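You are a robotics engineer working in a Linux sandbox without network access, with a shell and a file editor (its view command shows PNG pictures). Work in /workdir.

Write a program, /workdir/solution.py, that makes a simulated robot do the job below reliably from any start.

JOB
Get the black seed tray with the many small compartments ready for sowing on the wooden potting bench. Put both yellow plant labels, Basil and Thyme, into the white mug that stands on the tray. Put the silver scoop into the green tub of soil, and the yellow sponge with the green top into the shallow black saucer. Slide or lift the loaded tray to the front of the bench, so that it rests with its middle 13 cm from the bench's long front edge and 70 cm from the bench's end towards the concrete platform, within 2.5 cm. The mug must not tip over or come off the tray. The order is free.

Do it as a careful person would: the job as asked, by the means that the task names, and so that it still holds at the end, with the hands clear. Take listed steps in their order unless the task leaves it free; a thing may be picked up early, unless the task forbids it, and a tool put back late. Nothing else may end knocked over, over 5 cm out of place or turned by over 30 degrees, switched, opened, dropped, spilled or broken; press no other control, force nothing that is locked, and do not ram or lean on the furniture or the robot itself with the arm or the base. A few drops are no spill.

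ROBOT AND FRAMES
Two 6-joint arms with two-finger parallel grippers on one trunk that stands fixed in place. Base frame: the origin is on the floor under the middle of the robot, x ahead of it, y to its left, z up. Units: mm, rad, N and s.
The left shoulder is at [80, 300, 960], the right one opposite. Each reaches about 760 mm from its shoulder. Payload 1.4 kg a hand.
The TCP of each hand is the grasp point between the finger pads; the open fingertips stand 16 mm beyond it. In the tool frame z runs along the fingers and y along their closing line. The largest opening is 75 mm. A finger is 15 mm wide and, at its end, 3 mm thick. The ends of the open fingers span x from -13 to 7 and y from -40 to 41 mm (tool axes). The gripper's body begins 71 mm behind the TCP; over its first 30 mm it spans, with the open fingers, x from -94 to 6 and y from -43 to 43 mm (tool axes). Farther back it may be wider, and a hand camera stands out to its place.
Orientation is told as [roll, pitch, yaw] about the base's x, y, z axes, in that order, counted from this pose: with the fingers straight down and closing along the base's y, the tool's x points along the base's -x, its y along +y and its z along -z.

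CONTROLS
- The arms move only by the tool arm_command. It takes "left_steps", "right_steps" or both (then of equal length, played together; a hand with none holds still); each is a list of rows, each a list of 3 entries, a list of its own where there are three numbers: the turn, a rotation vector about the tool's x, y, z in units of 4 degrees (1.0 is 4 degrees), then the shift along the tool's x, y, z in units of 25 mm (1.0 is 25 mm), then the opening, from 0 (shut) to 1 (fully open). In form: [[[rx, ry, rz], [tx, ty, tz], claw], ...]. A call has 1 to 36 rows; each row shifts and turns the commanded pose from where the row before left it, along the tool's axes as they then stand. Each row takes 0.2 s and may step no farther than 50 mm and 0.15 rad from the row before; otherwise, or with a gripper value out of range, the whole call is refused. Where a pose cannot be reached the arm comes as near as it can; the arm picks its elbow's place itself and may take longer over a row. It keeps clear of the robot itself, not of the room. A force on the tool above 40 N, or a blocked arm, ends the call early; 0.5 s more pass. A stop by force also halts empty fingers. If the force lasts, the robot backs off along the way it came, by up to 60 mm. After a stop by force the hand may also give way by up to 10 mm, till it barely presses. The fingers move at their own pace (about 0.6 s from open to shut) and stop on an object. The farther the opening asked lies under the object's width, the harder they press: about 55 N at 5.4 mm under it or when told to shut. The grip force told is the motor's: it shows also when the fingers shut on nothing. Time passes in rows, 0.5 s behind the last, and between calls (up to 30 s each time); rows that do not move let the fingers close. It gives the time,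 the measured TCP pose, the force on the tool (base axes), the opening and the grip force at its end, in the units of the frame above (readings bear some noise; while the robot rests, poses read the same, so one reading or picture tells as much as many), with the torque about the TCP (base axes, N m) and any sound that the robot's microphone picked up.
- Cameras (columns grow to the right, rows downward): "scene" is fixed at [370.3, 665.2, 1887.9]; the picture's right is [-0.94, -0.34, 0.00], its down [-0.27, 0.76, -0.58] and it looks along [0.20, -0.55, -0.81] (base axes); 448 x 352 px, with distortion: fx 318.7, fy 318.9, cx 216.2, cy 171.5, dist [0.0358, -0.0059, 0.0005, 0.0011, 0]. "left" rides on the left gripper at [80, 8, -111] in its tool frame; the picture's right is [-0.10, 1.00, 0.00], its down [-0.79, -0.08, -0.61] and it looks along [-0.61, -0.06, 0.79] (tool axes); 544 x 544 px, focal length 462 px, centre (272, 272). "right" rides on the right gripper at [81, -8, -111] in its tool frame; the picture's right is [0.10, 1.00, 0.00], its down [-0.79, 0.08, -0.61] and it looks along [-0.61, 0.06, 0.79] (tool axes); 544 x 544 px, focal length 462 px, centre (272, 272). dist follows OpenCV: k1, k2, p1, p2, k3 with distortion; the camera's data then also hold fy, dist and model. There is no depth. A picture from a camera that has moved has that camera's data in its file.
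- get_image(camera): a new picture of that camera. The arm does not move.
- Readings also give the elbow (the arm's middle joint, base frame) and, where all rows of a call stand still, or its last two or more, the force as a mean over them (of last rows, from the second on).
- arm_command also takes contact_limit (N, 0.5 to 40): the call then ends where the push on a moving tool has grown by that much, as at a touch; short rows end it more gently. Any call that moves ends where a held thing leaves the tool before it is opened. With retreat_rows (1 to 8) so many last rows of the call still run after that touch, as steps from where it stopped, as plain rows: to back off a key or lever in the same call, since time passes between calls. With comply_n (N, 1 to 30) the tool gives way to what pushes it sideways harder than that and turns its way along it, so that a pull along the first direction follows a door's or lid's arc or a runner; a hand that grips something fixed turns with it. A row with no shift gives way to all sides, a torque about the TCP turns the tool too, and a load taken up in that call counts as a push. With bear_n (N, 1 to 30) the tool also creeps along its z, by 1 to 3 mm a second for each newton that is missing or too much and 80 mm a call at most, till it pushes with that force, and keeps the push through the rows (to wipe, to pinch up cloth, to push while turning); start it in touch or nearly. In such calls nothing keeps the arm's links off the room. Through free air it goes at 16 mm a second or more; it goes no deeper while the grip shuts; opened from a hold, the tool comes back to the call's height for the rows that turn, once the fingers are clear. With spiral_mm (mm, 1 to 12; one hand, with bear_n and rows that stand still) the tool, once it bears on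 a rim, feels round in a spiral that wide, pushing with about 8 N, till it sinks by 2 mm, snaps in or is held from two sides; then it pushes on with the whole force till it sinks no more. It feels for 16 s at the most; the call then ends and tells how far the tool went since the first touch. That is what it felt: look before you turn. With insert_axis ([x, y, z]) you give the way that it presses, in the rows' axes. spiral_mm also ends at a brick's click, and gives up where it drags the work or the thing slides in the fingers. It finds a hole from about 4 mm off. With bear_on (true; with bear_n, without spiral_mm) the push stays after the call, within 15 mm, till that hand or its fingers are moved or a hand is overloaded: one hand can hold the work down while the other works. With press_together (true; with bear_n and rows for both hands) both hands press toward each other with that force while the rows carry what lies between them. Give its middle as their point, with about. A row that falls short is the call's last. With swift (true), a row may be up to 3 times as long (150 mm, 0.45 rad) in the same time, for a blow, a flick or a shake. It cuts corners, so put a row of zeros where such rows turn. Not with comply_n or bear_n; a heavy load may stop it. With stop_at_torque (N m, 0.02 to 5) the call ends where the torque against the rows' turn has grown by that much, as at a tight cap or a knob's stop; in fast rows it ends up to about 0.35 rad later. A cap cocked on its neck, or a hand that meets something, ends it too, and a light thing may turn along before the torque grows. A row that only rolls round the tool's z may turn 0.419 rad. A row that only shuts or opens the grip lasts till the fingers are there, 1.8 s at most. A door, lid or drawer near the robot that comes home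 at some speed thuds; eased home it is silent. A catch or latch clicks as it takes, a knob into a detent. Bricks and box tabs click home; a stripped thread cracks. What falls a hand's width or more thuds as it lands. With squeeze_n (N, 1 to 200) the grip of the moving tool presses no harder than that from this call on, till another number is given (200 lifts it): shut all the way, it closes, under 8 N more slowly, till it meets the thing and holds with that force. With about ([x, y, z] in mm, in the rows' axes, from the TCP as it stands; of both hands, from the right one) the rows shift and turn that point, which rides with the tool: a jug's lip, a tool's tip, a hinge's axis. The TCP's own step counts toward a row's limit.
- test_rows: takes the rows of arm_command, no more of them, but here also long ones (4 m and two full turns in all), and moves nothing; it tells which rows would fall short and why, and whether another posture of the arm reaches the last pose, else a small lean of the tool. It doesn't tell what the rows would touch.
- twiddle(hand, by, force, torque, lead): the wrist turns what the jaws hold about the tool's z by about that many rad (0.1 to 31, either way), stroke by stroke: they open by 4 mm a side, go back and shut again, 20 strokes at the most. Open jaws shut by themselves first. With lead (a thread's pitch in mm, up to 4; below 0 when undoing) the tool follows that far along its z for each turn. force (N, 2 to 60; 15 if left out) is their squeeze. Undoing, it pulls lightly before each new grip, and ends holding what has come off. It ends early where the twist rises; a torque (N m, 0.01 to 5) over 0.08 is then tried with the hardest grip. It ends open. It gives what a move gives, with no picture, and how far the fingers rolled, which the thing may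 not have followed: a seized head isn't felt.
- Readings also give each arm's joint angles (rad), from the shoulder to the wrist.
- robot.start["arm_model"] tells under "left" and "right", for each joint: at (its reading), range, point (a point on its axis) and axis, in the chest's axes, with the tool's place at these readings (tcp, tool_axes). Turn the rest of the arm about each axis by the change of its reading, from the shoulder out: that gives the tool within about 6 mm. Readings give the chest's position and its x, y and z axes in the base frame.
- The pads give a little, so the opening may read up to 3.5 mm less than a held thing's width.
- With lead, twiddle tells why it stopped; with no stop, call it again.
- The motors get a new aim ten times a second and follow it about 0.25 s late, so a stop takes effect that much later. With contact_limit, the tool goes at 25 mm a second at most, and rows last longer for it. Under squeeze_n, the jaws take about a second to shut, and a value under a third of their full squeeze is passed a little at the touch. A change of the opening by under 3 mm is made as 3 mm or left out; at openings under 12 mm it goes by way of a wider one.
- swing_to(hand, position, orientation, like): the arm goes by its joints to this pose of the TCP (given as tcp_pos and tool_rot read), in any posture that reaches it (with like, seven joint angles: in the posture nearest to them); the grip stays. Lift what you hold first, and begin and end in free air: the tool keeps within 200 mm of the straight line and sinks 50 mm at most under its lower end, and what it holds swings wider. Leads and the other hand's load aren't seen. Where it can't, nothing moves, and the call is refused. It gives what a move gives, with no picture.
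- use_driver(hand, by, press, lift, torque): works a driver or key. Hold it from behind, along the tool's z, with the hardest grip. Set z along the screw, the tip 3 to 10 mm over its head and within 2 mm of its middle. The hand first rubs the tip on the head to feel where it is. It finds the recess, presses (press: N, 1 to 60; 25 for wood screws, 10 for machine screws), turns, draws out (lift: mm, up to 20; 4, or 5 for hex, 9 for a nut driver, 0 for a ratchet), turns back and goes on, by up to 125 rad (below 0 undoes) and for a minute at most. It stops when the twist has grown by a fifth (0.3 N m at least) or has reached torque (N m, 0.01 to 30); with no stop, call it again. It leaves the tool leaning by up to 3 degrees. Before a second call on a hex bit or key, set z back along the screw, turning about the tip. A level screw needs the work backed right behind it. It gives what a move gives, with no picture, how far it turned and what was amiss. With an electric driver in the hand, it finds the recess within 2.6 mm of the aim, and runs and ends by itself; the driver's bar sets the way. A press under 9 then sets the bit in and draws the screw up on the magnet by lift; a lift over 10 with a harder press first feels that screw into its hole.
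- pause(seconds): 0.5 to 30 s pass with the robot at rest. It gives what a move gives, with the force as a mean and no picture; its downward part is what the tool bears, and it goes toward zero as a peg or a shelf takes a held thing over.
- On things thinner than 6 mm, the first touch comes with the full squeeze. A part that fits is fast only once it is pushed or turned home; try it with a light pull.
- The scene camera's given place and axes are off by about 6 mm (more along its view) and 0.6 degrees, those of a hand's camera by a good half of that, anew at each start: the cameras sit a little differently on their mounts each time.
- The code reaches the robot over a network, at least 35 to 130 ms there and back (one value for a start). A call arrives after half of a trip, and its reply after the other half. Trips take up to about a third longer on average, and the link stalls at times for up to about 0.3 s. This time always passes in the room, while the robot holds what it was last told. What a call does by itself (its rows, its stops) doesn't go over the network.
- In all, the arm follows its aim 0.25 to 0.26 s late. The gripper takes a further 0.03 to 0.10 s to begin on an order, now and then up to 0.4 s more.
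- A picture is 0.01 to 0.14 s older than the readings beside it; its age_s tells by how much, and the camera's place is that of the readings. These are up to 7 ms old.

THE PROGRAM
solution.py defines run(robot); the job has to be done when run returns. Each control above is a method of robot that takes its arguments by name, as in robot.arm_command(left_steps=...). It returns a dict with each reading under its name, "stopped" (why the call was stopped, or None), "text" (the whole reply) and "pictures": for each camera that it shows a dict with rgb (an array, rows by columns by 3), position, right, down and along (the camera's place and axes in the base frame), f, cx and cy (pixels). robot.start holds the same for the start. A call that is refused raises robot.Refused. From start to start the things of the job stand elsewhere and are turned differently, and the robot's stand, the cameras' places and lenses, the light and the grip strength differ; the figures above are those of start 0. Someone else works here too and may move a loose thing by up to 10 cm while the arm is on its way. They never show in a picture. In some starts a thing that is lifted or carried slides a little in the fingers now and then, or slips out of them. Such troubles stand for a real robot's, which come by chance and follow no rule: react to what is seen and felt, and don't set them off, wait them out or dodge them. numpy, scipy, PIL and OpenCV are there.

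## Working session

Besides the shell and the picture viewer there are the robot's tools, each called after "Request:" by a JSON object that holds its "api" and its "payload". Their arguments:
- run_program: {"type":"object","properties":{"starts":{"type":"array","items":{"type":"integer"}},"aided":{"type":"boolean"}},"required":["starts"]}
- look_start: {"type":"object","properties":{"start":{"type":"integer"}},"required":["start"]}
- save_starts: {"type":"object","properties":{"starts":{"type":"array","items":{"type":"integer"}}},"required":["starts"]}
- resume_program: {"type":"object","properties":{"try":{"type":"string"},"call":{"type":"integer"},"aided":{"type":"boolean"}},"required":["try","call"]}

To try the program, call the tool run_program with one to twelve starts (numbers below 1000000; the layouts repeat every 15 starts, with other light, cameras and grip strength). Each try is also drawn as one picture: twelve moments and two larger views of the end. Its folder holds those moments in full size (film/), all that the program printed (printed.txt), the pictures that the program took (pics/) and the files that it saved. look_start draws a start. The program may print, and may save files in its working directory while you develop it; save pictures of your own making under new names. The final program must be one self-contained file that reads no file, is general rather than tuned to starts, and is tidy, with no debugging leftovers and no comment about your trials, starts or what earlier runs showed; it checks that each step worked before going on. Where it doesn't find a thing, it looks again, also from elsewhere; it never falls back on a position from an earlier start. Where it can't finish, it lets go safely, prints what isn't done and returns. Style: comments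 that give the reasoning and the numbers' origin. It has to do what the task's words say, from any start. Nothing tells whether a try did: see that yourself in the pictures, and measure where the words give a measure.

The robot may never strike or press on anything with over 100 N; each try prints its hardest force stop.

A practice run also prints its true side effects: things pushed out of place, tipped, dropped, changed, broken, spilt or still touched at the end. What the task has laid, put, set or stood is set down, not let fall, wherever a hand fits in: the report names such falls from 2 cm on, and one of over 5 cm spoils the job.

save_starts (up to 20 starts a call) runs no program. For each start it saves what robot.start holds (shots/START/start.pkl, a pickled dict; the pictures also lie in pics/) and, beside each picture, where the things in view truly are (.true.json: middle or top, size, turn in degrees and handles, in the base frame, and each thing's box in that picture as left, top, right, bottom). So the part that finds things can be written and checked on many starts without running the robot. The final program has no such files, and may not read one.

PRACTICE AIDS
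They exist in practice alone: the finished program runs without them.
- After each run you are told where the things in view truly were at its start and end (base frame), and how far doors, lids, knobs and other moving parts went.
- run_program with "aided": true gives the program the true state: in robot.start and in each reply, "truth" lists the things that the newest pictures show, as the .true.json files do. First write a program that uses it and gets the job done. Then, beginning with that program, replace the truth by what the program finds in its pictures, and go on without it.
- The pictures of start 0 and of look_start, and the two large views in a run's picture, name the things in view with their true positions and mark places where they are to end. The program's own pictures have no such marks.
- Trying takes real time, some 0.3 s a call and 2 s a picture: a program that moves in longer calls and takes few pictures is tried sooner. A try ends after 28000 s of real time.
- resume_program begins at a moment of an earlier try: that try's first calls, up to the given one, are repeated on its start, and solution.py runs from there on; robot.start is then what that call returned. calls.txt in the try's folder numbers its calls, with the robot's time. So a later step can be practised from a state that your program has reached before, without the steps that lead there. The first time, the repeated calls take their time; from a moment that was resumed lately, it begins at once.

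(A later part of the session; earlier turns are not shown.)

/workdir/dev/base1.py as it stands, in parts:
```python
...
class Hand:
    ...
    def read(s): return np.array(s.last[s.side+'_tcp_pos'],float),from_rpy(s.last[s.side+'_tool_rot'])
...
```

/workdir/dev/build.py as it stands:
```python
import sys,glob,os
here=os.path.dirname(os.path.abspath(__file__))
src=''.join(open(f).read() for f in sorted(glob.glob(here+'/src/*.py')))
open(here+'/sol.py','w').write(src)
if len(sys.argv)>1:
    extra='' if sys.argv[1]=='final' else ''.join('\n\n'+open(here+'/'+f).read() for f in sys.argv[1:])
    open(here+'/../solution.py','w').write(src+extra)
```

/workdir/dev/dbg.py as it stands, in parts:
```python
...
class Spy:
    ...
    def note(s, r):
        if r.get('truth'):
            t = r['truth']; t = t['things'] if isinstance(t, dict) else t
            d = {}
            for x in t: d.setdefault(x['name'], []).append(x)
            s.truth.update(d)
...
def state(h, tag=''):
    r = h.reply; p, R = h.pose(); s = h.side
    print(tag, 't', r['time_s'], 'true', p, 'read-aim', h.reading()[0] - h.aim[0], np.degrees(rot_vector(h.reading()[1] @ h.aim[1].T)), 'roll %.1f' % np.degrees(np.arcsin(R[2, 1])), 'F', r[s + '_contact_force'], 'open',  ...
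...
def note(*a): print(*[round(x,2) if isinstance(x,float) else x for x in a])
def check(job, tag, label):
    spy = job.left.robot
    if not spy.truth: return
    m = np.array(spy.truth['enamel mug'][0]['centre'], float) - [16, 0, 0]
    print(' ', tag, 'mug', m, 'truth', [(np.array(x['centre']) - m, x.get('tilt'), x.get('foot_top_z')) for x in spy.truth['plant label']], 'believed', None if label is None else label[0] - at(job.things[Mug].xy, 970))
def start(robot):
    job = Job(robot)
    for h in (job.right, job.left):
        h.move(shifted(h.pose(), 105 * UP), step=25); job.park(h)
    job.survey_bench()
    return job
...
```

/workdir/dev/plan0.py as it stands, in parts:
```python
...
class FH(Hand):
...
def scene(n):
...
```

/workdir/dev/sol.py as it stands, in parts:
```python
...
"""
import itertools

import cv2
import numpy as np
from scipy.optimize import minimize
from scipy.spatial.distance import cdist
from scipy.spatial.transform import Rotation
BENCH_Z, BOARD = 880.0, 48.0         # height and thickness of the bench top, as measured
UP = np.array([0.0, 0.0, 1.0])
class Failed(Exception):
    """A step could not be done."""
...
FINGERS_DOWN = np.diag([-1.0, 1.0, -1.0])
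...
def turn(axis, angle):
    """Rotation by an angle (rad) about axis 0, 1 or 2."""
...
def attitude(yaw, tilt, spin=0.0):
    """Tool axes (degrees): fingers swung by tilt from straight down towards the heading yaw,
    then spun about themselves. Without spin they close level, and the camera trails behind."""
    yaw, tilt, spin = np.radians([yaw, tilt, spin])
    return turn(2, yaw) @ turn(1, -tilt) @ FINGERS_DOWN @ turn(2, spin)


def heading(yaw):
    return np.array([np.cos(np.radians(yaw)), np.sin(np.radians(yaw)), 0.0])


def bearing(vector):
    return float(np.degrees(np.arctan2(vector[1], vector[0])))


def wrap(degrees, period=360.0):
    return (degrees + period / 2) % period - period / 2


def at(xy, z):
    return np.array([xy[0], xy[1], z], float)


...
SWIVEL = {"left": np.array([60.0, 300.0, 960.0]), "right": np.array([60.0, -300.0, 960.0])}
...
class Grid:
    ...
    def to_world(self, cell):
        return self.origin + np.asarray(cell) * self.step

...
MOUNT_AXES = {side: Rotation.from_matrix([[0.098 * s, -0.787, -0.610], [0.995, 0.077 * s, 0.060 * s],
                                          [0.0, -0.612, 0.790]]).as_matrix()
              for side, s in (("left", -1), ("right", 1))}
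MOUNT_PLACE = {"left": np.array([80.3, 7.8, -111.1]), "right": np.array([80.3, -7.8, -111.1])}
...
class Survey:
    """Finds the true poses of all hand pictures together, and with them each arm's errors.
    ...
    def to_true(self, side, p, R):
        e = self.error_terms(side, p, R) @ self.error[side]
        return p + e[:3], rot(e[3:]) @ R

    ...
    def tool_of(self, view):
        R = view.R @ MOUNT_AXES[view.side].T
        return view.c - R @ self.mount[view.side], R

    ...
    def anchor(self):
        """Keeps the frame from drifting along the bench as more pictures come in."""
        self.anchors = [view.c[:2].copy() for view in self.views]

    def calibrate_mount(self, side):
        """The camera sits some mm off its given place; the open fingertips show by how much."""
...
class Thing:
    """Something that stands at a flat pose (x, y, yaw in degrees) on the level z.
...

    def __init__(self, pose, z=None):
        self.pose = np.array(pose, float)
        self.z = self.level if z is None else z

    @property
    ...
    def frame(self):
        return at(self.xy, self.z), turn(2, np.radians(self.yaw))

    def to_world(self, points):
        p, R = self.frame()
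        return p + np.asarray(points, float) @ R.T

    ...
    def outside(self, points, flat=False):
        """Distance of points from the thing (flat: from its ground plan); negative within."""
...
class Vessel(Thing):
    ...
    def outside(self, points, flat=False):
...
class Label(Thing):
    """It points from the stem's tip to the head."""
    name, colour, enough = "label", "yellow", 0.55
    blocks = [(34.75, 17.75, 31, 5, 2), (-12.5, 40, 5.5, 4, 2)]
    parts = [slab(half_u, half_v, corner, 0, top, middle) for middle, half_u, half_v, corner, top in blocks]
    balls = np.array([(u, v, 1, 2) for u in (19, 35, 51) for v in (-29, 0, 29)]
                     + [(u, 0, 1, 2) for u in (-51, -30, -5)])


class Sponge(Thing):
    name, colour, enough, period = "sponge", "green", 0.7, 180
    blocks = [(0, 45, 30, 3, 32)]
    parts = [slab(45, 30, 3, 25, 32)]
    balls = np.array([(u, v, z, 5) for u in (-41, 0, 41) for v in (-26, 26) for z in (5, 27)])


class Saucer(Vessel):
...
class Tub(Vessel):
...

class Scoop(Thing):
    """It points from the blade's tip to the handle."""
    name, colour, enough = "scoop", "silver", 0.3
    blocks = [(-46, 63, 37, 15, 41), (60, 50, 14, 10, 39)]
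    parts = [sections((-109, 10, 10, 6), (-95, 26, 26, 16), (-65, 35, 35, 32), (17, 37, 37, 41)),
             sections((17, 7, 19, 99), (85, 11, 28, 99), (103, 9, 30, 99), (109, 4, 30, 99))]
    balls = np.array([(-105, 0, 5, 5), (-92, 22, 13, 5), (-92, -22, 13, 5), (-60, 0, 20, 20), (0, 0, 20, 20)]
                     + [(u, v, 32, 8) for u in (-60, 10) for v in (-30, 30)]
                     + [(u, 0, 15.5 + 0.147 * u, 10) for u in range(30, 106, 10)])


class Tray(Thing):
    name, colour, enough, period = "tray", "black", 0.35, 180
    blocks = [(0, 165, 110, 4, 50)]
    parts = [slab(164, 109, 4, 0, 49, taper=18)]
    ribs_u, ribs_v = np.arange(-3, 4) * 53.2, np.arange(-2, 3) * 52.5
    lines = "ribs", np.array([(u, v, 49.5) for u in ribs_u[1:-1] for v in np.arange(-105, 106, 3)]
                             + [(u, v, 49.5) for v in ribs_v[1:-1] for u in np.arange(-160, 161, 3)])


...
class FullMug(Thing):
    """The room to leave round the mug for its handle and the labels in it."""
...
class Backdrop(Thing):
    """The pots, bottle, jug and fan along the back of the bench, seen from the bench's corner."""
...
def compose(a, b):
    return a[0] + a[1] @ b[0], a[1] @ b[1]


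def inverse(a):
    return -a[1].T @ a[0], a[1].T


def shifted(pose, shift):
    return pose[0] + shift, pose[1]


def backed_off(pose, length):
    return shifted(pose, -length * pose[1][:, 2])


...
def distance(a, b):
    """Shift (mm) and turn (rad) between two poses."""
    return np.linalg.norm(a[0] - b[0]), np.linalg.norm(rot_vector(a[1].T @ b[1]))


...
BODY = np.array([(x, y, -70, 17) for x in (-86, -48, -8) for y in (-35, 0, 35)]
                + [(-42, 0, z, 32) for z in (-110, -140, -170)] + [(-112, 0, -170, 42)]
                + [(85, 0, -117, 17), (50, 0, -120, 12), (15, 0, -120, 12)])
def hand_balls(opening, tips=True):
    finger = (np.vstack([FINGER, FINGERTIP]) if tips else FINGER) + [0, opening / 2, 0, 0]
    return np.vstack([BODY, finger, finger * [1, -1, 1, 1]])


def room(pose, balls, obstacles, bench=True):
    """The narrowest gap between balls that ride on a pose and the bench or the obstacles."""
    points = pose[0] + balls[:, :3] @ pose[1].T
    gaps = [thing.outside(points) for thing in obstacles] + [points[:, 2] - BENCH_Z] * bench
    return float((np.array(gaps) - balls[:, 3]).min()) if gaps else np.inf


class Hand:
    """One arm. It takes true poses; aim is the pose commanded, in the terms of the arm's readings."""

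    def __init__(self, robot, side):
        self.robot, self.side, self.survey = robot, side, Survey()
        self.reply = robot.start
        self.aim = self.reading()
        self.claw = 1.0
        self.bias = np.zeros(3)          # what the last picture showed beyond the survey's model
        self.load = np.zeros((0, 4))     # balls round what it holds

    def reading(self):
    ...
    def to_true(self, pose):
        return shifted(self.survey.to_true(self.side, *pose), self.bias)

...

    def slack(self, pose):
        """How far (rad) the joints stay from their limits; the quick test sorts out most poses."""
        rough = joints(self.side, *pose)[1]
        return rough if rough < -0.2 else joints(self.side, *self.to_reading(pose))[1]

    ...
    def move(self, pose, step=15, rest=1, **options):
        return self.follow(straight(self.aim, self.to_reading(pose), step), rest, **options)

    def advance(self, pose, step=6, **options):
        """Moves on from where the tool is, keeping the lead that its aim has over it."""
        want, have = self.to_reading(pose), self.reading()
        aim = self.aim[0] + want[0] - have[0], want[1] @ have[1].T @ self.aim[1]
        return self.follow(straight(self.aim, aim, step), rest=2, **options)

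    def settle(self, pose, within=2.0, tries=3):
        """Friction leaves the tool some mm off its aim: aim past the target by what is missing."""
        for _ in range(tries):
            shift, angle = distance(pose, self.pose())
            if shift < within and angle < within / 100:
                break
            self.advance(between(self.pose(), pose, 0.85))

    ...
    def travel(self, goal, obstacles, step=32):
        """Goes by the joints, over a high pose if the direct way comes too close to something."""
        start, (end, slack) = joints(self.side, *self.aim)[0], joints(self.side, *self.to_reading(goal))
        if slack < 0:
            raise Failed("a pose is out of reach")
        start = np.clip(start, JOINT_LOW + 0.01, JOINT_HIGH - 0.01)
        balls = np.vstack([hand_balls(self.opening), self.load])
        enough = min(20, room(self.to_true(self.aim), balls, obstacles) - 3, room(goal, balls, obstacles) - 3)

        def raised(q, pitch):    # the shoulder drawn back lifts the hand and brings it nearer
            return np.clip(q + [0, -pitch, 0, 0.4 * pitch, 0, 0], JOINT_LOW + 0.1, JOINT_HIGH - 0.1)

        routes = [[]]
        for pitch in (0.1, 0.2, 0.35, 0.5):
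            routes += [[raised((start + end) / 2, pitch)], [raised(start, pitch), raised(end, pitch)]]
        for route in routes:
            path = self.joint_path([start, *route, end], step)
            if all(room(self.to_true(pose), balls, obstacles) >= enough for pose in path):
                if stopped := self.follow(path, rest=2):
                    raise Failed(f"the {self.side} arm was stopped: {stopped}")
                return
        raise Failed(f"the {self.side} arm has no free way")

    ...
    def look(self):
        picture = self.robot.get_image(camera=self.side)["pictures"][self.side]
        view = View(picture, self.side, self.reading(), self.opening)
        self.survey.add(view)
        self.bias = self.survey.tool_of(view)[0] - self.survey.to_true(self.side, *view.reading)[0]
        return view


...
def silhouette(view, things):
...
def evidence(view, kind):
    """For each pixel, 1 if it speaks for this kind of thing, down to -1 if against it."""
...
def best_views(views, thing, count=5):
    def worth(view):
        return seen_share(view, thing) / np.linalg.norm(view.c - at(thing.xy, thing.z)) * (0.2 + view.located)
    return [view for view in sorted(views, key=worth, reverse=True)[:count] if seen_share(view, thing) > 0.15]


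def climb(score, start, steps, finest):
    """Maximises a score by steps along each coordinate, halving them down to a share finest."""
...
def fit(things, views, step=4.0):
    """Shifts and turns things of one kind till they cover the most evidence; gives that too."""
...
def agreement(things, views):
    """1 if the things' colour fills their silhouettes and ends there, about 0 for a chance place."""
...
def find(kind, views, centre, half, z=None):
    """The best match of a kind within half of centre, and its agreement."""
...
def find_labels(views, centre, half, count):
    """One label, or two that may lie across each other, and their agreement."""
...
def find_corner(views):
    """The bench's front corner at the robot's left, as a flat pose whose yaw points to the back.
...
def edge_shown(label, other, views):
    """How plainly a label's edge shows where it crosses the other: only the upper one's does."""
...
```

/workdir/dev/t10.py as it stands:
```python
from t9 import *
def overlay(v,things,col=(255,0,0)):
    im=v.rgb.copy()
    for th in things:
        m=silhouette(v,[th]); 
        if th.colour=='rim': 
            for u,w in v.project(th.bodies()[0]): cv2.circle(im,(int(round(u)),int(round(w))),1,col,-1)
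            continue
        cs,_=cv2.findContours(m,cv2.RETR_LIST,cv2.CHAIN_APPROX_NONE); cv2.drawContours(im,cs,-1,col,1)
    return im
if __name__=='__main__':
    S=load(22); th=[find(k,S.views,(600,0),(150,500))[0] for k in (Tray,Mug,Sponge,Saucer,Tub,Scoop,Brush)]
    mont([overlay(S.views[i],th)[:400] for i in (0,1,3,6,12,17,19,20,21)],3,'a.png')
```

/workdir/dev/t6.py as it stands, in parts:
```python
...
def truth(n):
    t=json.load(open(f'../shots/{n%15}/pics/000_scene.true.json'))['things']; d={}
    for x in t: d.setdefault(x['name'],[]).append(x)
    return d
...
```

View /workdir/dev/a.png

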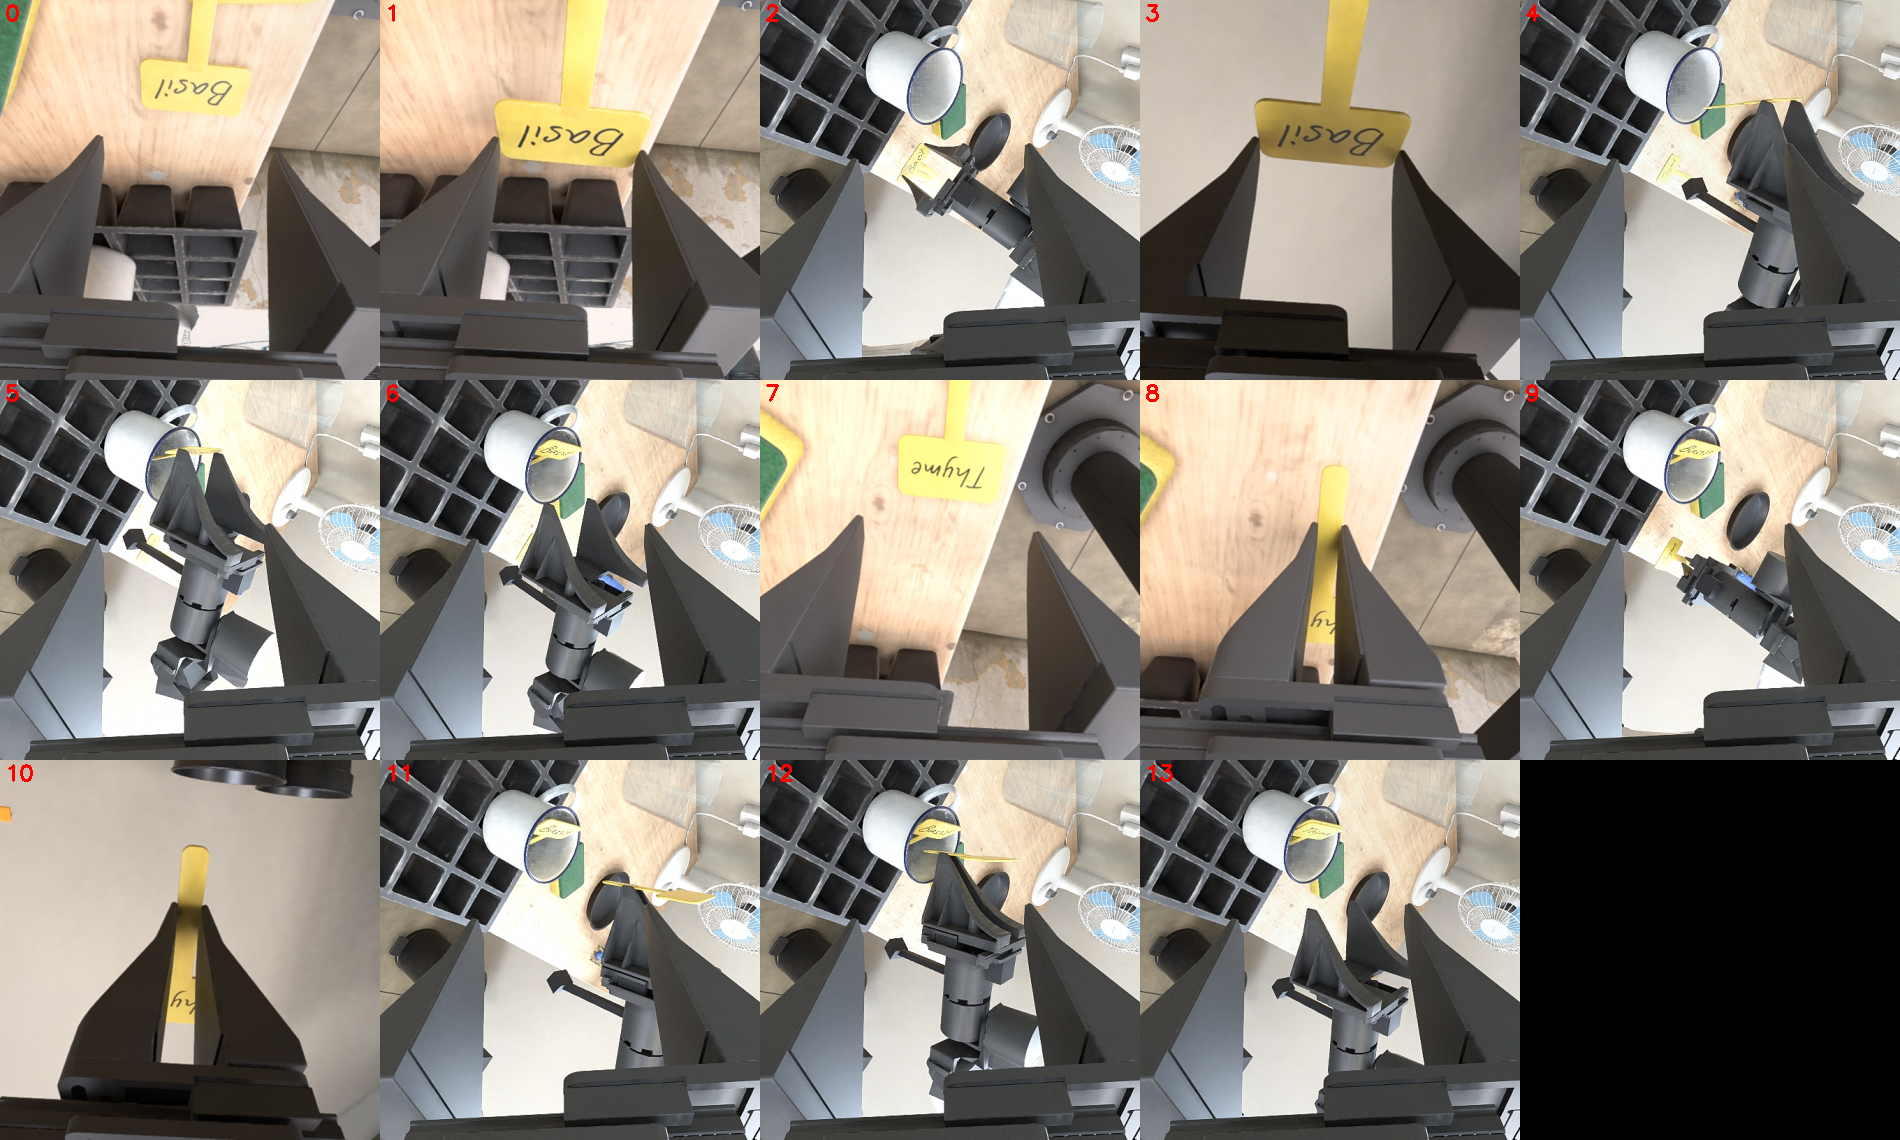

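```bash
cd /workdir/dev; python3 - <<'E'
import re
p='src/c_things.py'; s=open(p).read()
s=s.replace('''    def __init__(self, pose, z=None):
        self.pose = np.array(pose, float)
        self.z = self.level if z is None else z
''','''    def __init__(self, pose, z=None, axes=None):
        self.pose = np.array(pose, float)
        self.z = self.level if z is None else z
        self.axes = turn(2, np.radians(self.yaw)) if axes is None else axes

    @classmethod
    def in_space(cls, frame):
        """One that need not stand level."""
        return cls(at(frame[0], bearing(frame[1][:, 0])), frame[0][2], frame[1])
''').replace("return at(self.xy, self.z), turn(2, np.radians(self.yaw))","return at(self.xy, self.z), self.axes")
open(p,'w').write(s)
p='src/a_geometry.py'; s=open(p).read()
s=s.replace("import itertools\n","import itertools\nfrom typing import NamedTuple\n").replace("from scipy.optimize import minimize\n","")
open(p,'w').write(s)
p='src/d_hand.py'; s=open(p).read()
s=s.replace('''        self.load = np.zeros((0, 4))     # balls round what it holds
''','''        self.held = None                 # the Grip on what it holds
''').replace('''    def slack(self, pose):''','''    def balls(self):
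        own = hand_balls(self.opening)
        return own if self.held is None else np.vstack([own, self.held.load()])

    def slack(self, pose):''').replace("balls = np.vstack([hand_balls(self.opening), self.load])","balls = self.balls()")
s=s.replace('''class Hand:''','''class Grip(NamedTuple):
    """A way to hold a kind of thing."""
    kind: type
    pose: tuple          # of the tool, in the thing's axes
    opening: float       # to come with
    width: float         # that the fingers should then find

    def tool(self, frame):
        return compose(frame, self.pose)

    def frame(self, tool):
        return compose(tool, inverse(self.pose))

    def load(self):
        """The thing's balls in the tool's axes."""
        p, R = inverse(self.pose)
        return np.c_[p + self.kind.balls[:, :3] @ R.T, self.kind.balls[:, 3]]


class Hand:''')
open(p,'w').write(s)
E
cat > src/f_job.py <<'E'


# ---------------------------------------------------------------- planning

SLACK = 0.06             # rad that a planned pose keeps from the joints' limits, for corrections
HOVER = 60               # how far the hand stands back from a grip to look at the thing


def cheapest(options, fits):
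    """The cheapest of (cost, option) pairs that fits, or None."""
    return next((option for _, option in sorted(options, key=lambda item: item[0]) if fits(option)), None)


def label_grips(label, others):
    """A flat label can only be pinched by its edges, with the fingertips on the bench: across the
    head, along the head beside the stem, or across the stem. The last of these grips serves when
    the head points at the robot, and takes it into the mug head first."""
    for yaw, place, opening, width, cost in ((0, (39, 0), 75, 62, 0), (90, (35, -19), 52, 35.5, 15),
                                             (-90, (35, 19), 52, 35.5, 15), (0, (2, 0), 28, 11, 30),
                                             (180, (-36, 0), 28, 11, 70)):
        for tilt in range(-15, 31, 5):
            R = attitude(yaw, tilt)
            corners = np.array([[-8, 0, 15.5], [6, 0, 15.5]]) @ R.T
            touch = corners[corners[:, 2].argmin()] if abs(tilt) > 5 else corners.mean(0)
            grip = Grip(Label, (at(place, -corners[:, 2].min()) - at(touch, 0), R), opening, width)
            # The fingers' way over the bench should not cross the other label.
            p, R = grip.tool(label.frame())
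            way = p + np.array([(x, sign * y / 2, 15) for x in (-8, 6) for sign in (1, -1)
                                for y in (width + 2, (width + opening) / 2, opening + 6)]) @ R.T
            crowded = any((other.outside(way, flat=True) < 1).any() for other in others)
            yield cost + abs(tilt) + 100 * crowded, grip


def label_places(grip, mug, side, second):
    """Where a label may be let go. It leans away from the robot, and settles that way; so the
    first goes in further back and the second in front of it."""
    head_first = grip.pose[1][0, 0] > 0.5
    azimuth = bearing(at(mug.xy, 0) - SWIVEL[side])
    for yaw, steep, gap in itertools.product(range(-45, 46, 15), range(60, 91, 5), (5, 15, 25, 35)):
        R = turn(2, np.radians(azimuth + yaw)) @ turn(1, -np.radians(steep))
        run = (75 - gap) / np.tan(np.radians(steep))         # from its foot to the rim's height
        ahead = (-6 if second else 2) - 0.25 * run if head_first else (-13 if second else 2) - 0.5 * run
        foot = at(mug.xy, mug.z + Mug.hollow[2] + gap) + ahead * heading(azimuth + yaw)
        yield abs(steep - 75) + abs(yaw) / 3 + 1.5 * gap, (foot + 52.5 * R[:, 0], R @ turn(2, np.pi * head_first))


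def sponge_grips():
    """Across its width. Being soft and light, it gives way to fingers that stand a little askew."""
    for flip, tilt, roll, askew, back in itertools.product((0, 180), range(0, 56, 5), (0, -10, 10),
                                                           (0, -10, 10), (0, 12, 24)):
        R = turn(2, np.radians(flip + askew)) @ turn(0, np.radians(roll)) @ attitude(0, tilt)
        yield (abs(tilt - 35) + 2 * abs(roll) + 3 * abs(askew) + back,
               Grip(Sponge, (at(-back * heading(flip), 21 + abs(roll) / 2), R), 75, 60))


def sponge_places(grip, saucer, side):
    square = bearing(at(saucer.xy, 0) - SWIVEL[side]) - bearing(-grip.pose[1][:, 0])
    for yaw in range(-60, 61, 10):
        yield abs(yaw), (at(saucer.xy, saucer.z + Saucer.hollow[2]), turn(2, np.radians(square + yaw)))


def scoop_grips():
    """Across the handle. That is round, so the hand may lean to either side of it."""
    for flip, tilt, roll, u in itertools.product((0, 180), range(-20, 51, 10), range(-40, 41, 10), (45, 60, 75)):
        R = turn(1, -SCOOP_RISE) @ turn(0, np.radians(roll)) @ attitude(flip, tilt)
        yield (abs(tilt - 15) / 3 + abs(roll) / 2 + (u - 45) / 2,
               Grip(Scoop, (np.array([u, 0, 15.5 + u * SCOOP_RISE]) - 3 * R[:, 2], R), 46, 18))


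def scoop_places(tub):
    """The scoop is longer than the tub is wide: its tip stands on the soil, 60 mm from the middle,
    and its handle lies on the opposite rim, or comes to lie there."""
    for yaw, pitch, roll in itertools.product(range(0, 360, 15), (24, 28, 32), (0, -12, 12)):
        R = turn(2, np.radians(yaw)) @ turn(1, -np.radians(pitch)) @ turn(0, np.radians(roll))
        tip = at(tub.xy, tub.z + Tub.hollow[2]) - 60 * heading(yaw)
        yield 3 * (pitch - 24) + abs(roll), (tip + 109 * R[:, 0], R)


def tray_grips(tray, mug, way):
    """On a rib or the rim, with the fingertips 14 mm deep in the cells beside it. The tray follows
    best if the pull goes through the middle of its weight, most of which is the mug's."""
    across = np.cross(UP, at(way, 0)) / np.linalg.norm(way)
    cells_u, cells_v = (Tray.ribs_u[1:] + Tray.ribs_u[:-1]) / 2, (Tray.ribs_v[1:] + Tray.ribs_v[:-1]) / 2
    ribs = [(u, v, yaw) for u in cells_u for v in Tray.ribs_v for yaw in (0, 180)]
    ribs += [(u, v, yaw) for u in Tray.ribs_u for v in cells_v for yaw in (90, -90)]
    for (u, v, yaw), tilt in itertools.product(ribs, range(0, 51, 5)):
        R = attitude(yaw, tilt)
        lever = (tray.to_world([u, v, 0]) - at((tray.xy + 2 * mug.xy) / 3, 0)) @ across
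        yield (abs(lever) + abs(tilt - 25) / 2,
               Grip(Tray, (np.array([u, v, 38]) - 15 * R[:, 2] + tilt / 10 * heading(yaw), R), 32, 10))
E
cat > src/g_job.py <<'E'


# ---------------------------------------------------------------- the job

# Poses of the left hand (x, y, z, yaw, tilt, spin) whose pictures overlap and together cover the
# bench as far as the arm reaches; the right hand takes their mirror images. The spun ones look
# down more steeply, and the middle ones see the same grain as the other hand.
SWEEP = [(380, 510, 1075, 32, 22, 0), (430, 350, 1075, 8, 22, 0), (420, 180, 1075, -16, 22, 0),
         (400, 30, 1075, -25, 26, 0), (420, -80, 1070, -42, 44, 20), (430, -50, 1080, -43, 40, 100),
         (490, 130, 1090, -22, 35, 100), (510, 330, 1090, 4, 35, 100), (470, 500, 1090, 26, 35, 90),
         (500, 400, 1090, 13, 35, -100), (500, 210, 1090, -12, 35, -100)]
PARKED = (330, 400, 1060, 20, 18, 0)
TRAY_GOAL = (130, -700, 0)       # from the bench's corner, as the job gives it


def own_pose(hand, x, y, z, yaw, tilt, spin):
    sign = 1 if hand.side == "left" else -1
    return hand.to_true((np.array([x, sign * y, z], float), attitude(sign * yaw, tilt, sign * spin)))


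class Job:
    def __init__(self, robot):
        self.left, self.right = Hand(robot, "left"), Hand(robot, "right")
        self.things, self.corner = {}, None
        self.under = []          # the second label, while things[Label] is the upper one
        self.in_mug = 0

    # ------------------------------------------------------------ looking

    def obstacles(self, *but):
        found = [FullMug(thing.pose) if kind is Mug else thing
                 for kind, thing in self.things.items() if kind not in (Label, *but)]
        return found + [Backdrop(self.corner)]

    def park(self, hand):
        hand.travel(own_pose(hand, *PARKED), self.obstacles() if self.things else [])

    def survey_bench(self):
        survey = Survey()
        self.things = {}
        for hand in (self.right, self.left):
            hand.survey, hand.bias = survey, np.zeros(3)
        for hand in (self.right, self.left):
            for place in SWEEP:
                hand.travel(own_pose(hand, *place), [])
                hand.look()
            survey.calibrate_mount(hand.side)
            self.park(hand)
        survey.anchor()
        views = list(survey.views)
        self.corner, sharpness = find_corner(views)
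        note("corner", self.corner, sharpness)
        survey.front = self.corner[0] + 25
        self.corner_seen = sharpness > 0.015
        centre = Thing(self.corner).to_world([190, -620, 0])
        for kind in (Tray, Mug, Sponge, Saucer, Tub, Scoop, Brush):
            self.locate(kind, views, centre, (160, 580))
        self.locate(Label, views, centre, (190, 580))

    def locate(self, kind, views, centre, half):
        """Finds a thing afresh, or forgets it; tells which."""
        self.things.pop(kind, None)
        if kind is not Label:
            thing, quality = find(kind, views, centre, half)
            note(kind.name, thing and thing.pose, quality)
            if quality > kind.enough:
                self.things[kind] = thing
            return kind in self.things
        for count in range(2 - self.in_mug, 0, -1):
            labels, quality = find_labels(views, centre, half, count)
            note("labels", [label.pose for label in labels], quality)
            if quality > Label.enough:
                some = best_views(views, labels[0], 3)
                if count == 2 and edge_shown(*labels, some) < edge_shown(*labels[::-1], some):
                    labels.reverse()
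                self.things[Label], *self.under = labels
                return True
        return False

    def viewpoint(self, hand, point, away, turned=0.0, allowed=lambda pose: True):
        """A pose whose camera has a point in the free part of its picture, from as steep above as may be."""
        sight = MOUNT_AXES[hand.side] @ [0, -0.29, 0.957]            # the ray to row 130
        azimuth, options = bearing(point - SWIVEL[hand.side]), []
        for yaw, tilt, spin in itertools.product((-40, -20, 0, 20, 40), range(0, 71, 7), range(-100, 101, 25)):
            R = attitude(azimuth + yaw, tilt, spin)
            p = point - R @ (away * sight + MOUNT_PLACE[hand.side])
            options.append((np.degrees(np.arccos(-(R @ sight)[2])) + 0.15 * abs(spin - turned), (p, R)))
        balls, obstacles = hand.balls(), self.obstacles()
        return cheapest(options, lambda pose: allowed(pose) and pose[0][0] > 280
                        and hand.slack(pose) > 0.1 and room(pose, balls, obstacles) > 30)

    def search(self, hand, kind):
        """Looks for a thing from three sides, as far round its last place as it may have been moved."""
        old, views = self.things[kind], []
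        for shift, turned in (((-50, 0, 0), 0), ((20, 60, 0), -100), ((20, -60, 0), 100)):
            pose = self.viewpoint(hand, at(old.xy, old.z) + shift, 380, turned)
            if pose is not None:
                hand.travel(pose, self.obstacles())
                views.append(hand.look())
        for each in (Tray, Mug) if kind in (Tray, Mug) else (kind,):
            if not self.locate(each, views, self.things[each].xy, 140):
                raise Failed(f"the {each.name} is not where it was")

    def confirm(self, hand, kind, within=12.0):
        """Tells whether a new picture shows a thing where it was, and places it more finely."""
        old, view = self.things[kind], hand.look()
        group = fit([old] + (self.under if kind is Label else []), [view], 2.0)[0]
        quality = agreement(group, [view])
        note("confirm", kind.name, group[0].pose - old.pose, quality, view.located)
        there = quality > kind.enough and np.linalg.norm(group[0].xy - old.xy) < within
        if there:
            self.things[kind] = group[0]
        return there

    # ------------------------------------------------------------ taking and putting

    def can_take(self, hand, grip):
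        pose, kind = grip.tool(self.things[grip.kind].frame()), grip.kind
        return (hand.slack(pose) > SLACK and hand.slack(backed_off(pose, HOVER)) > SLACK
                and room(pose, hand_balls(grip.opening, tips=kind is not Label), self.obstacles(kind)) > 1
                and room(pose, BODY, self.obstacles()) > 4)

    def place_for(self, hand, grip, vessel, frames):
        """The tool's pose at the best of the given places in a vessel, and above it; or None."""
        balls, obstacles = hand_balls(grip.opening), self.obstacles(grip.kind, type(vessel)) + [vessel]
        load = grip.load()

        def poses(frame):
            inside = grip.tool(frame)
            lowest = (inside[0][2] + load[:, :3] @ inside[1][2] - load[:, 3]).min()
            return inside, shifted(inside, (vessel.z + vessel.hollow[3] + 15 - lowest) * UP)

        def fits(frame):
            inside = grip.tool(frame)
            return (hand.slack(inside) > SLACK and hand.slack(poses(frame)[1]) > SLACK
                    and room(inside, balls, obstacles) > 3 and room(shifted(inside, 8 * UP), load, [vessel]) > 2)

        frame = cheapest(frames, fits)
        return frame and poses(frame)

    def take(self, plan):
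        """Shuts a hand on a thing; plan() gives the hand and the grip for where it now lies."""
        for _ in range(4):
            hand, grip = plan()
            kind = grip.kind
            note("plan", hand.side, kind.name, grip.pose[0], np.degrees(Rotation.from_matrix(grip.pose[1] @ FINGERS_DOWN).as_euler("yxz")))
            hand.travel(backed_off(grip.tool(self.things[kind].frame()), HOVER), self.obstacles())
            if self.confirm(hand, kind):
                pose = grip.tool(self.things[kind].frame())
                over = shifted(pose, kind.clear * UP)
                hand.grip(grip.opening, rest=1)
                hand.move(over)
                hand.settle(over)
                state(hand, "over")
                hand.advance(shifted(pose, -kind.press * UP), step=4)
                if not kind.press:
                    hand.settle(pose, 3.0, 2)
                state(hand, "down")
                if self.confirm(hand, kind, 7.0):
                    hand.grip(0, rest=8, squeeze_n=kind.squeeze)
                    state(hand, "shut")
                    if abs(hand.opening - grip.width) < kind.give:
                        return hand, grip
                    hand.grip(grip.opening)
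                hand.move(over, step=6)
                hand.move(backed_off(pose, HOVER))
            hand.grip(75, rest=2)
            self.search(hand, kind)
        raise Failed(f"the {kind.name} could not be gripped")

    def check_hold(self, hand):
        """Makes sure that the hand still holds its thing, and sees how that has slid in the fingers."""
        grip, view = hand.held, hand.look()
        slid, quality = fit_held(grip, view, hand.survey.tool_of(view))
        note("hold", hand.opening, quality, grip.pose[1].T @ (grip.pose[0] - slid.pose[0]), np.degrees(distance(grip.pose, slid.pose)[1]))
        if abs(hand.opening - grip.width) > grip.kind.give:
            hand.held = None
            raise Failed(f"the {grip.kind.name} slipped out")
        if quality > grip.kind.enough:
            hand.held = slid

    def put(self, hand, kind, vessel, grips, places, eye):
        """Takes a thing and lets it go in a vessel, which the camera of the hand eye watches."""
        def place(grip):
            return self.place_for(hand, grip, self.things[vessel], places(grip))

        def plan():
            grip = cheapest(grips(), lambda grip: self.can_take(hand, grip) and place(grip))
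            if grip is None:
                raise Failed(f"no grip takes the {kind.name} into the {vessel.name}")
            return hand, grip

        hand.held = grip = self.take(plan)[1]
        hand.move(shifted(grip.tool(self.things.pop(kind).frame()), 45 * UP), step=6)
        self.check_hold(hand)
        if eye is not hand:
            point = at(self.things[vessel].xy, 1030)
            eye.travel(self.viewpoint(eye, point, 370, 100, lambda pose: pose[0][1] > point[1] + 140),
                       self.obstacles())
        for _ in range(3):
            poses = place(hand.held)
            if poses is None:
                raise Failed(f"the {vessel.name} is out of reach")
            hand.travel(poses[1], self.obstacles(vessel) + [self.things[vessel]], step=22)
            self.check_hold(hand)
            if self.confirm(eye, vessel):
                break
            self.search(eye, vessel)
        inside, above = place(hand.held) or poses
        hand.settle(above)
        state(hand, "above")
        check(self, "above", hand, vessel)
        hand.advance(shifted(inside, 15 * UP), step=8)
        hand.settle(shifted(inside, 15 * UP))
        hand.advance(shifted(inside, -kind.seat * UP), step=4)
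        state(hand, "inside")
        eye.look()
        check(self, "inside", hand, vessel)
        hand.held = None
        hand.grip(grip.opening)
        hand.advance(shifted(backed_off(hand.pose(), 50), 25 * UP), step=10)
        hand.grip(75, rest=0)
        eye.look()
        check(self, "released", hand, vessel)

    # ------------------------------------------------------------ the steps

    def put_label(self):
        self.put(self.right, Label, Mug, lambda: label_grips(self.things[Label], self.under),
                 lambda grip: label_places(grip, self.things[Mug], "right", self.in_mug), self.left)
        self.in_mug += 1
        if self.under:
            self.things[Label] = self.under.pop()

    def nudge_sponge(self, hand):
        """Pushes one end of a sponge that lies crosswise; 45 mm turn it by about as many degrees."""
        sponge, options = self.things[Sponge], []
        azimuth = bearing(at(sponge.xy, 0) - SWIVEL[hand.side])
        off = wrap(sponge.yaw - azimuth, 180)
        for end, tilt, share in itertools.product((0, 180), (45, 40, 50), (0, 0.5, 1)):
            along = wrap(off + end)
            normal = azimuth + along - np.sign(along) * 90
            R = attitude(normal + share * wrap(azimuth - normal), tilt)
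            tip = at(sponge.xy, BENCH_Z + 15) + 32 * heading(azimuth + along) - 45 * heading(normal)
            start = tip - 15 * R[:, 2], R
            options.append((abs(along) + abs(tilt - 45) + 10 * share, (start, shifted(start, 60 * heading(normal)))))
        way = cheapest(options, lambda way: all(
            hand.slack(pose) > SLACK and room(pose, hand_balls(0), self.obstacles(Sponge)) > 3 for pose in way))
        if way is None:
            raise Failed("the sponge is out of reach")
        hand.travel(shifted(backed_off(way[0], 30), 30 * UP), self.obstacles())
        if self.confirm(hand, Sponge):
            hand.grip(0, squeeze_n=10)
            hand.move(way[0], step=8)
            hand.settle(way[0], 3.0)
            state(hand, "nudge from")
            hand.advance(way[1], step=5)
            state(hand, "nudge to")
            hand.move(shifted(way[0], 45 * UP), step=10)
            hand.grip(75)
        self.search(hand, Sponge)

    def put_sponge(self):
        hand = self.right
        for _ in range(3):
            if cheapest(sponge_grips(), lambda grip: self.can_take(hand, grip)):
                break
            self.nudge_sponge(hand)
        self.put(hand, Sponge, Saucer, sponge_grips,
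                 lambda grip: sponge_places(grip, self.things[Saucer], hand.side), hand)

    def put_scoop(self):
        self.put(self.left, Scoop, Tub, scoop_grips, lambda grip: scoop_places(self.things[Tub]), self.left)

    def tray_way(self):
        return Thing(self.corner).to_world(TRAY_GOAL)[:2] - self.things[Tray].xy

    def slide_tray(self):
        def plan():
            tray, way = self.things[Tray], at(self.tray_way(), 0)
            options = [(cost, (hand, grip)) for cost, grip in tray_grips(tray, self.things[Mug], way[:2])
                       for hand in (self.left, self.right)]

            def fits(option):
                hand, grip = option
                end = shifted(grip.tool(tray.frame()), way)
                return (min(hand.slack(end), hand.slack(backed_off(end, HOVER))) > SLACK
                        and self.can_take(hand, grip)
                        and room(end, hand_balls(grip.opening), self.obstacles(Tray, Mug)) > 5)

            option = cheapest(options, fits)
            if option is None:
                raise Failed("the tray is out of reach")
            return option

        hand, grip = self.take(plan)
        way = at(self.tray_way(), 0)
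        end = shifted(grip.tool(self.things[Tray].frame()), way)
        hand.advance(shifted(end, -3 * UP), step=7)
        hand.settle(end, 3.0, 2)
        state(hand, "slid")
        for kind in (Tray, Mug):
            self.things[kind] = kind(self.things[kind].pose + way)
        hand.grip(grip.opening)
        hand.move(shifted(end, 25 * UP), step=6)
        hand.move(backed_off(end, HOVER))
        hand.grip(75, rest=2)
        self.search(hand, Tray)
        note("tray way", self.tray_way())
        self.park(hand)
E
cat >> src/e_find.py <<'E'


def fit_held(grip, view, tool):
    """The grip as a picture of the hand shows it, and the agreement. Between flat fingers a thing
    can only slide along them and turn about their closing line."""
    image = evidence(view, grip.kind)

    def slid(by):
        return grip._replace(pose=compose(grip.pose, (np.array([by[0], 0, by[1]]), turn(1, np.radians(by[2])))))

    def shown(by):
        return [grip.kind.in_space(slid(by).frame(tool))]

    def score(by):       # where the picture leaves a slide open, it is taken to be small
        return cv2.sumElems(cv2.copyTo(image, silhouette(view, shown(by))))[0] - 15 * np.abs(by).sum()

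    by = max((climb(score, (0, 0, angle), np.full(3, 4.0), 0.1) for angle in (0, -20, 20)),
             key=lambda result: result[1])[0]
    return slid(by), agreement(shown(by), [view])
E
python3 - <<'E'
p='/workdir/dev/src/c_things.py'; s=open(p).read()
s=s.replace('''    name, colour, enough = "label", "yellow", 0.55
''','''    name, colour, enough = "label", "yellow", 0.55
    clear, press, squeeze, give, seat = 12, 12, 25, 4, 0
''').replace('''    name, colour, enough, period = "sponge", "green", 0.7, 180
''','''    name, colour, enough, period = "sponge", "green", 0.7, 180
    clear, press, squeeze, give, seat = 35, 0, 8, 35, 5
''').replace('''    name, colour, enough = "scoop", "silver", 0.3
''','''    name, colour, enough = "scoop", "silver", 0.3
    clear, press, squeeze, give, seat = 32, 0, 55, 8, 5
''').replace('''    name, colour, enough, period = "tray", "black", 0.35, 180
''','''    name, colour, enough, period = "tray", "black", 0.35, 180
    clear, press, squeeze, give = 24, 0, 12, 9
''').replace('''class Scoop(Thing):''','''SCOOP_RISE = 0.147       # slope of the scoop's handle when it lies on the bench


class Scoop(Thing):''').replace("15.5 + 0.147 * u","15.5 + SCOOP_RISE * u")
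open(p,'w').write(s)
p='/workdir/dev/dbg.py'; s=open(p).read()
a=s.index('def check('); b=s.index('def start(')
s=s[:a]+'''def check(job, tag, hand, vessel):
    spy = job.left.robot
    if not spy.truth: return
    vn, tn = {Mug: ('enamel mug', 'plant label'), Saucer: ('black pot saucer', 'sponge'), Tub: ('green soil tub', 'soil scoop')}[vessel]
    m = at(spy.truth[vn][0]['centre'], 880) - [16 * (vessel is Mug), 0, 0]
    print(' ', tag, 'truth', [(np.array(x['centre']) - m, x.get('tilt'), x.get('foot_top_z')) for x in spy.truth[tn]], 'believed', None if hand.held is None else hand.held.frame(hand.pose())[0] - at(job.things[vessel].xy, 880))
'''+s[b:]
open(p,'w').write(s)
E
cat > plan1.py <<'E'
from plan0 import *
import sol
sol.note=lambda *a:None
def job_of(n):
    S,th=scene(n); j=Job.__new__(Job); j.left=FH('left',S); j.right=FH('right',S)
    j.things={k:k(v.pose) for k,v in th.items() if not isinstance(k,str)}; L=[Label(l.pose) for l in th['labels']]; j.things[Label]=L[0]; j.under=L[1:]; j.corner=th['corner']; j.in_mug=0
    j.left.held=j.right.held=None
    return j
def tilt_of(R): return np.degrees(np.arccos(-R[2,2]))
def desc(g): return '%s %s'%(g.pose[0].round(),np.degrees(Rotation.from_matrix(g.pose[1]@FINGERS_DOWN).as_euler("yxz")).round())
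def plan(j,hand,vessel,grips,places):
    t=time.time(); pl=lambda g:j.place_for(hand,g,j.things[vessel],places(g))
    g=cheapest(grips,lambda g:j.can_take(hand,g) and pl(g))
    if g is None: return 'NONE take=%s %.0fs'%(cheapest(grips,lambda g:j.can_take(hand,g)) is not None,time.time()-t)
    i=pl(g)[0]; f=g.frame(i)
    return '%s -> tilt %.0f z %.0f yaw %.0f pitch %.0f %.1fs'%(desc(g),tilt_of(i[1]),i[0][2],bearing(f[1][:,0]),np.degrees(np.arcsin(f[1][2,0])),time.time()-t)
if __name__=='__main__':
  for n in map(int,sys.argv[2:]):
    j=job_of(n); out=[]
    if 'L' in sys.argv[1]:
      for k in range(2):
        out.append(plan(j,j.right,Mug,list(label_grips(j.things[Label],j.under)),lambda g:label_places(g,j.things[Mug],'right',k)))
        if j.under: j.things[Label]=j.under.pop()
    if 'S' in sys.argv[1]: out.append(plan(j,j.right,Saucer,list(sponge_grips()),lambda g:sponge_places(g,j.things[Saucer],'right')))
    if 'C' in sys.argv[1]: out.append(plan(j,j.left,Tub,list(scoop_grips()),lambda g:scoop_places(j.things[Tub])))
    print(n,' | '.join(out))
E
python3 build.py; python3 plan1.py L $(seq 15 29) > o1.txt & python3 plan1.py SC $(seq 15 29) > o2.txt; wait; cat o1.txt o2.txt
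```

```text
15 [39.  0. 17.] [-20.   0.  -0.] -> tilt 85 z 1028 yaw 32 pitch 65 0.1s | [38.  0. 16.] [ 0.  0. -0.] -> tilt 75 z 1029 yaw 32 pitch 75 0.0s
16 [38.  0. 17.] [-25.   0.  -0.] -> tilt 85 z 1025 yaw 33 pitch 60 0.1s | [35. 19. 17.] [-20.   0. -90.] -> tilt 81 z 1047 yaw 33 pitch 80 0.3s
17 [35. 16. 16.] [-10.   0. -90.] -> tilt 75 z 1047 yaw 31 pitch 75 0.2s | [35. 16. 16.] [-10.   0. -90.] -> tilt 75 z 1057 yaw 31 pitch 75 0.4s
18 [39.  0. 17.] [-20.   0.  -0.] -> tilt 85 z 1028 yaw 35 pitch 65 0.0s | [37.  0. 16.] [-5.  0. -0.] -> tilt 80 z 1028 yaw 35 pitch 75 0.0s
19 [41.  0. 17.] [-15.   0.  -0.] -> tilt 85 z 1031 yaw 33 pitch 70 0.0s | [35. 16. 16.] [-10.   0. -90.] -> tilt 61 z 1042 yaw 33 pitch 60 0.4s
20 [39.  0. 17.] [-20.   0.  -0.] -> tilt 85 z 1028 yaw 34 pitch 65 0.0s | [42.  0. 16.] [-10.   0.  -0.] -> tilt 85 z 1034 yaw 34 pitch 75 0.0s
21 [41.  0. 17.] [-15.   0.  -0.] -> tilt 85 z 1031 yaw 24 pitch 70 0.0s | [38.  0. 16.] [ 0.  0. -0.] -> tilt 75 z 1029 yaw 24 pitch 75 0.0s
22 [35. 16. 16.] [-10.   0. -90.] -> tilt 61 z 1032 yaw 26 pitch 60 0.2s | [41.  0. 17.] [-15.   0.  -0.] -> tilt 85 z 1031 yaw 26 pitch 70 0.0s
23 [35. 17. 17.] [-15.   0. -90.] -> tilt 80 z 1057 yaw 27 pitch 80 0.2s | [35. 16. 16.] [-10.   0. -90.] -> tilt 75 z 1057 yaw 27 pitch 75 0.2s
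24 [35. 17. 17.] [-15.   0. -90.] -> tilt 71 z 1046 yaw 32 pitch 70 0.2s | [38.  0. 17.] [-25.   0.  -0.] -> tilt 100 z 1030 yaw 62 pitch 75 0.1s
25 [39.  0. 17.] [-20.   0.  -0.] -> tilt 85 z 1028 yaw 34 pitch 65 0.0s | [41.  0. 17.] [-15.   0.  -0.] -> tilt 85 z 1031 yaw 34 pitch 70 0.0s
26 [36.  0. 16.] [-30.   0.  -0.] -> tilt 100 z 1027 yaw 79 pitch 70 0.1s | [35. 16. 16.] [-10.   0. -90.] -> tilt 61 z 1042 yaw 34 pitch 60 0.4s
27 [38.  0. 17.] [-25.   0.  -0.] -> tilt 85 z 1025 yaw 31 pitch 60 0.1s | [ 35. -17.  17.] [-15.   0.  90.] -> tilt 85 z 1047 yaw 31 pitch 85 0.3s
28 [38.  0. 17.] [-25.   0.  -0.] -> tilt 100 z 1030 yaw 68 pitch 75 0.1s | [41.  0. 17.] [-15.   0.  -0.] -> tilt 85 z 1031 yaw 38 pitch 70 0.0s
29 [41.  0. 17.] [-15.   0.  -0.] -> tilt 85 z 1031 yaw 30 pitch 70 0.0s | [38.  0. 16.] [ 0.  0. -0.] -> tilt 75 z 1029 yaw 30 pitch 75 0.0s
15 [ 0.  0. 21.] [-40.   0.  -0.] -> tilt 40 z 905 yaw -10 pitch -0 0.0s | [73.  1. 29.] [-39. -20.  -3.] -> tilt 73 z 1004 yaw 60 pitch 28 1.5s
16 [-12.  -0.  21.] [-50.   0.  -0.] -> tilt 50 z 905 yaw -20 pitch 0 0.0s | [73.  1. 29.] [-39. -20.  -3.] -> tilt 77 z 1014 yaw 75 pitch 32 1.2s
17 [ 0.  0. 21.] [-45.   0.  -0.] -> tilt 45 z 905 yaw -5 pitch 0 0.0s | [73.  1. 29.] [-39. -20.  -3.] -> tilt 73 z 1004 yaw 60 pitch 28 1.5s
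18 NONE take=False 0s | [58.  0. 27.] [-39. -10.  -1.] -> tilt 70 z 995 yaw 45 pitch 28 0.9s
19 NONE take=False 0s | [44.  1. 25.] [-19. -20.  -3.] -> tilt 56 z 987 yaw 75 pitch 28 0.7s
20 [ 0.  0. 26.] [-35. -10.  -0.] -> tilt 36 z 910 yaw -13 pitch -0 0.0s | [73.  1. 29.] [-39. -20.  -3.] -> tilt 70 z 994 yaw 75 pitch 24 1.5s
21 [ 0.  0. 21.] [-45.   0.  -0.] -> tilt 45 z 905 yaw -16 pitch 0 0.0s | [73.  1. 29.] [-39. -20.  -3.] -> tilt 77 z 1014 yaw 60 pitch 32 1.3s
22 [-12.  -0.  21.] [-50.   0.  -0.] -> tilt 50 z 905 yaw -15 pitch 0 0.0s | [44.  1. 25.] [-19. -20.  -3.] -> tilt 59 z 996 yaw 60 pitch 32 0.5s
23 [ 0.  0. 21.] [-40.   0.  -0.] -> tilt 40 z 905 yaw -4 pitch -0 0.0s | [44.  1. 25.] [-19. -20.  -3.] -> tilt 59 z 996 yaw 60 pitch 32 0.6s
24 [ 0.  0. 26.] [-50.  10.   0.] -> tilt 51 z 910 yaw 6 pitch -0 0.0s | NONE take=True 1s
25 [ 0.  0. 21.] [-35.   0.  -0.] -> tilt 35 z 905 yaw -0 pitch 0 0.0s | [44.  1. 25.] [-19. -20.  -3.] -> tilt 59 z 996 yaw 75 pitch 32 0.5s
26 [ 0.  0. 21.] [-50.   0.  -0.] -> tilt 50 z 905 yaw -5 pitch 0 0.0s | [58.  0. 27.] [-39. -10.  -1.] -> tilt 70 z 995 yaw 45 pitch 28 0.8s
27 [-0.  0. 21.] [-40.   0. 180.] -> tilt 40 z 905 yaw 175 pitch 0 0.0s | [58.  0. 27.] [-39. -10.  -1.] -> tilt 70 z 995 yaw 45 pitch 28 1.0s
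28 [ 0.  0. 21.] [-40.   0.  -0.] -> tilt 40 z 905 yaw -1 pitch -0 0.0s | [74. -1. 29.] [-30.  30.   5.] -> tilt 66 z 994 yaw -75 pitch 24 1.4s
29 [-0.  0. 21.] [-40.   0. 180.] -> tilt 40 z 905 yaw 170 pitch 0 0.0s | [44.  1. 25.] [-19. -20.  -3.] -> tilt 56 z 987 yaw 75 pitch 28 0.7s
```

```bash
cd /workdir/dev; cat > exp.py <<'E'
def main(robot):
    job = start(robot)
    for step in (job.put_label, job.put_label, lambda: job.park(job.left), job.put_sponge, lambda: job.park(job.right), job.put_scoop, lambda: job.park(job.left), job.slide_tray):
        try: step()
        except Failed as e: print('FAILED', e); return
    print('.' * 3000)
E
python3 build.py dbg.py exp.py; python3 - <<'E'
from plan0 import *
for n in range(15,30):
    S,th=scene(n)
    print(n,'tub',th[Tub].xy,np.linalg.norm(th[Tub].xy-[80,300]).round(),'scoop',th[Scoop].pose)
E
```

```text
15 tub [677.5 431.5] 612.0 scoop [490.  392.5  91. ]
16 tub [696.5 414.5] 627.0 scoop [524.5 390.5  89.5]
17 tub [676.5 422. ] 609.0 scoop [484.8 408.8  94. ]
18 tub [662.8 395.8] 591.0 scoop [478.5 443.5  88. ]
19 tub [642.2 420. ] 575.0 scoop [479.  441.   85.2]
20 tub [666.5 415.5] 598.0 scoop [505.5 383.5  91. ]
21 tub [685. 402.] 614.0 scoop [500.3 282.   91. ]
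22 tub [663.8 340. ] 585.0 scoop [477.5 242.8  89.2]
23 tub [649.  417.5] 581.0 scoop [495.3 393.   93. ]
24 tub [715.5 357.8] 638.0 scoop [553. 380.  90.]
25 tub [639.2 458. ] 581.0 scoop [483.5 437.   91.2]
26 tub [668.5 428. ] 602.0 scoop [479.8 444.3  87.8]
27 tub [647.2 462.5] 590.0 scoop [489.  391.3  94. ]
28 tub [664.5 449.5] 603.0 scoop [492.5 406.5 269. ]
29 tub [650.2 358. ] 573.0 scoop [488.  346.5  90. ]
```

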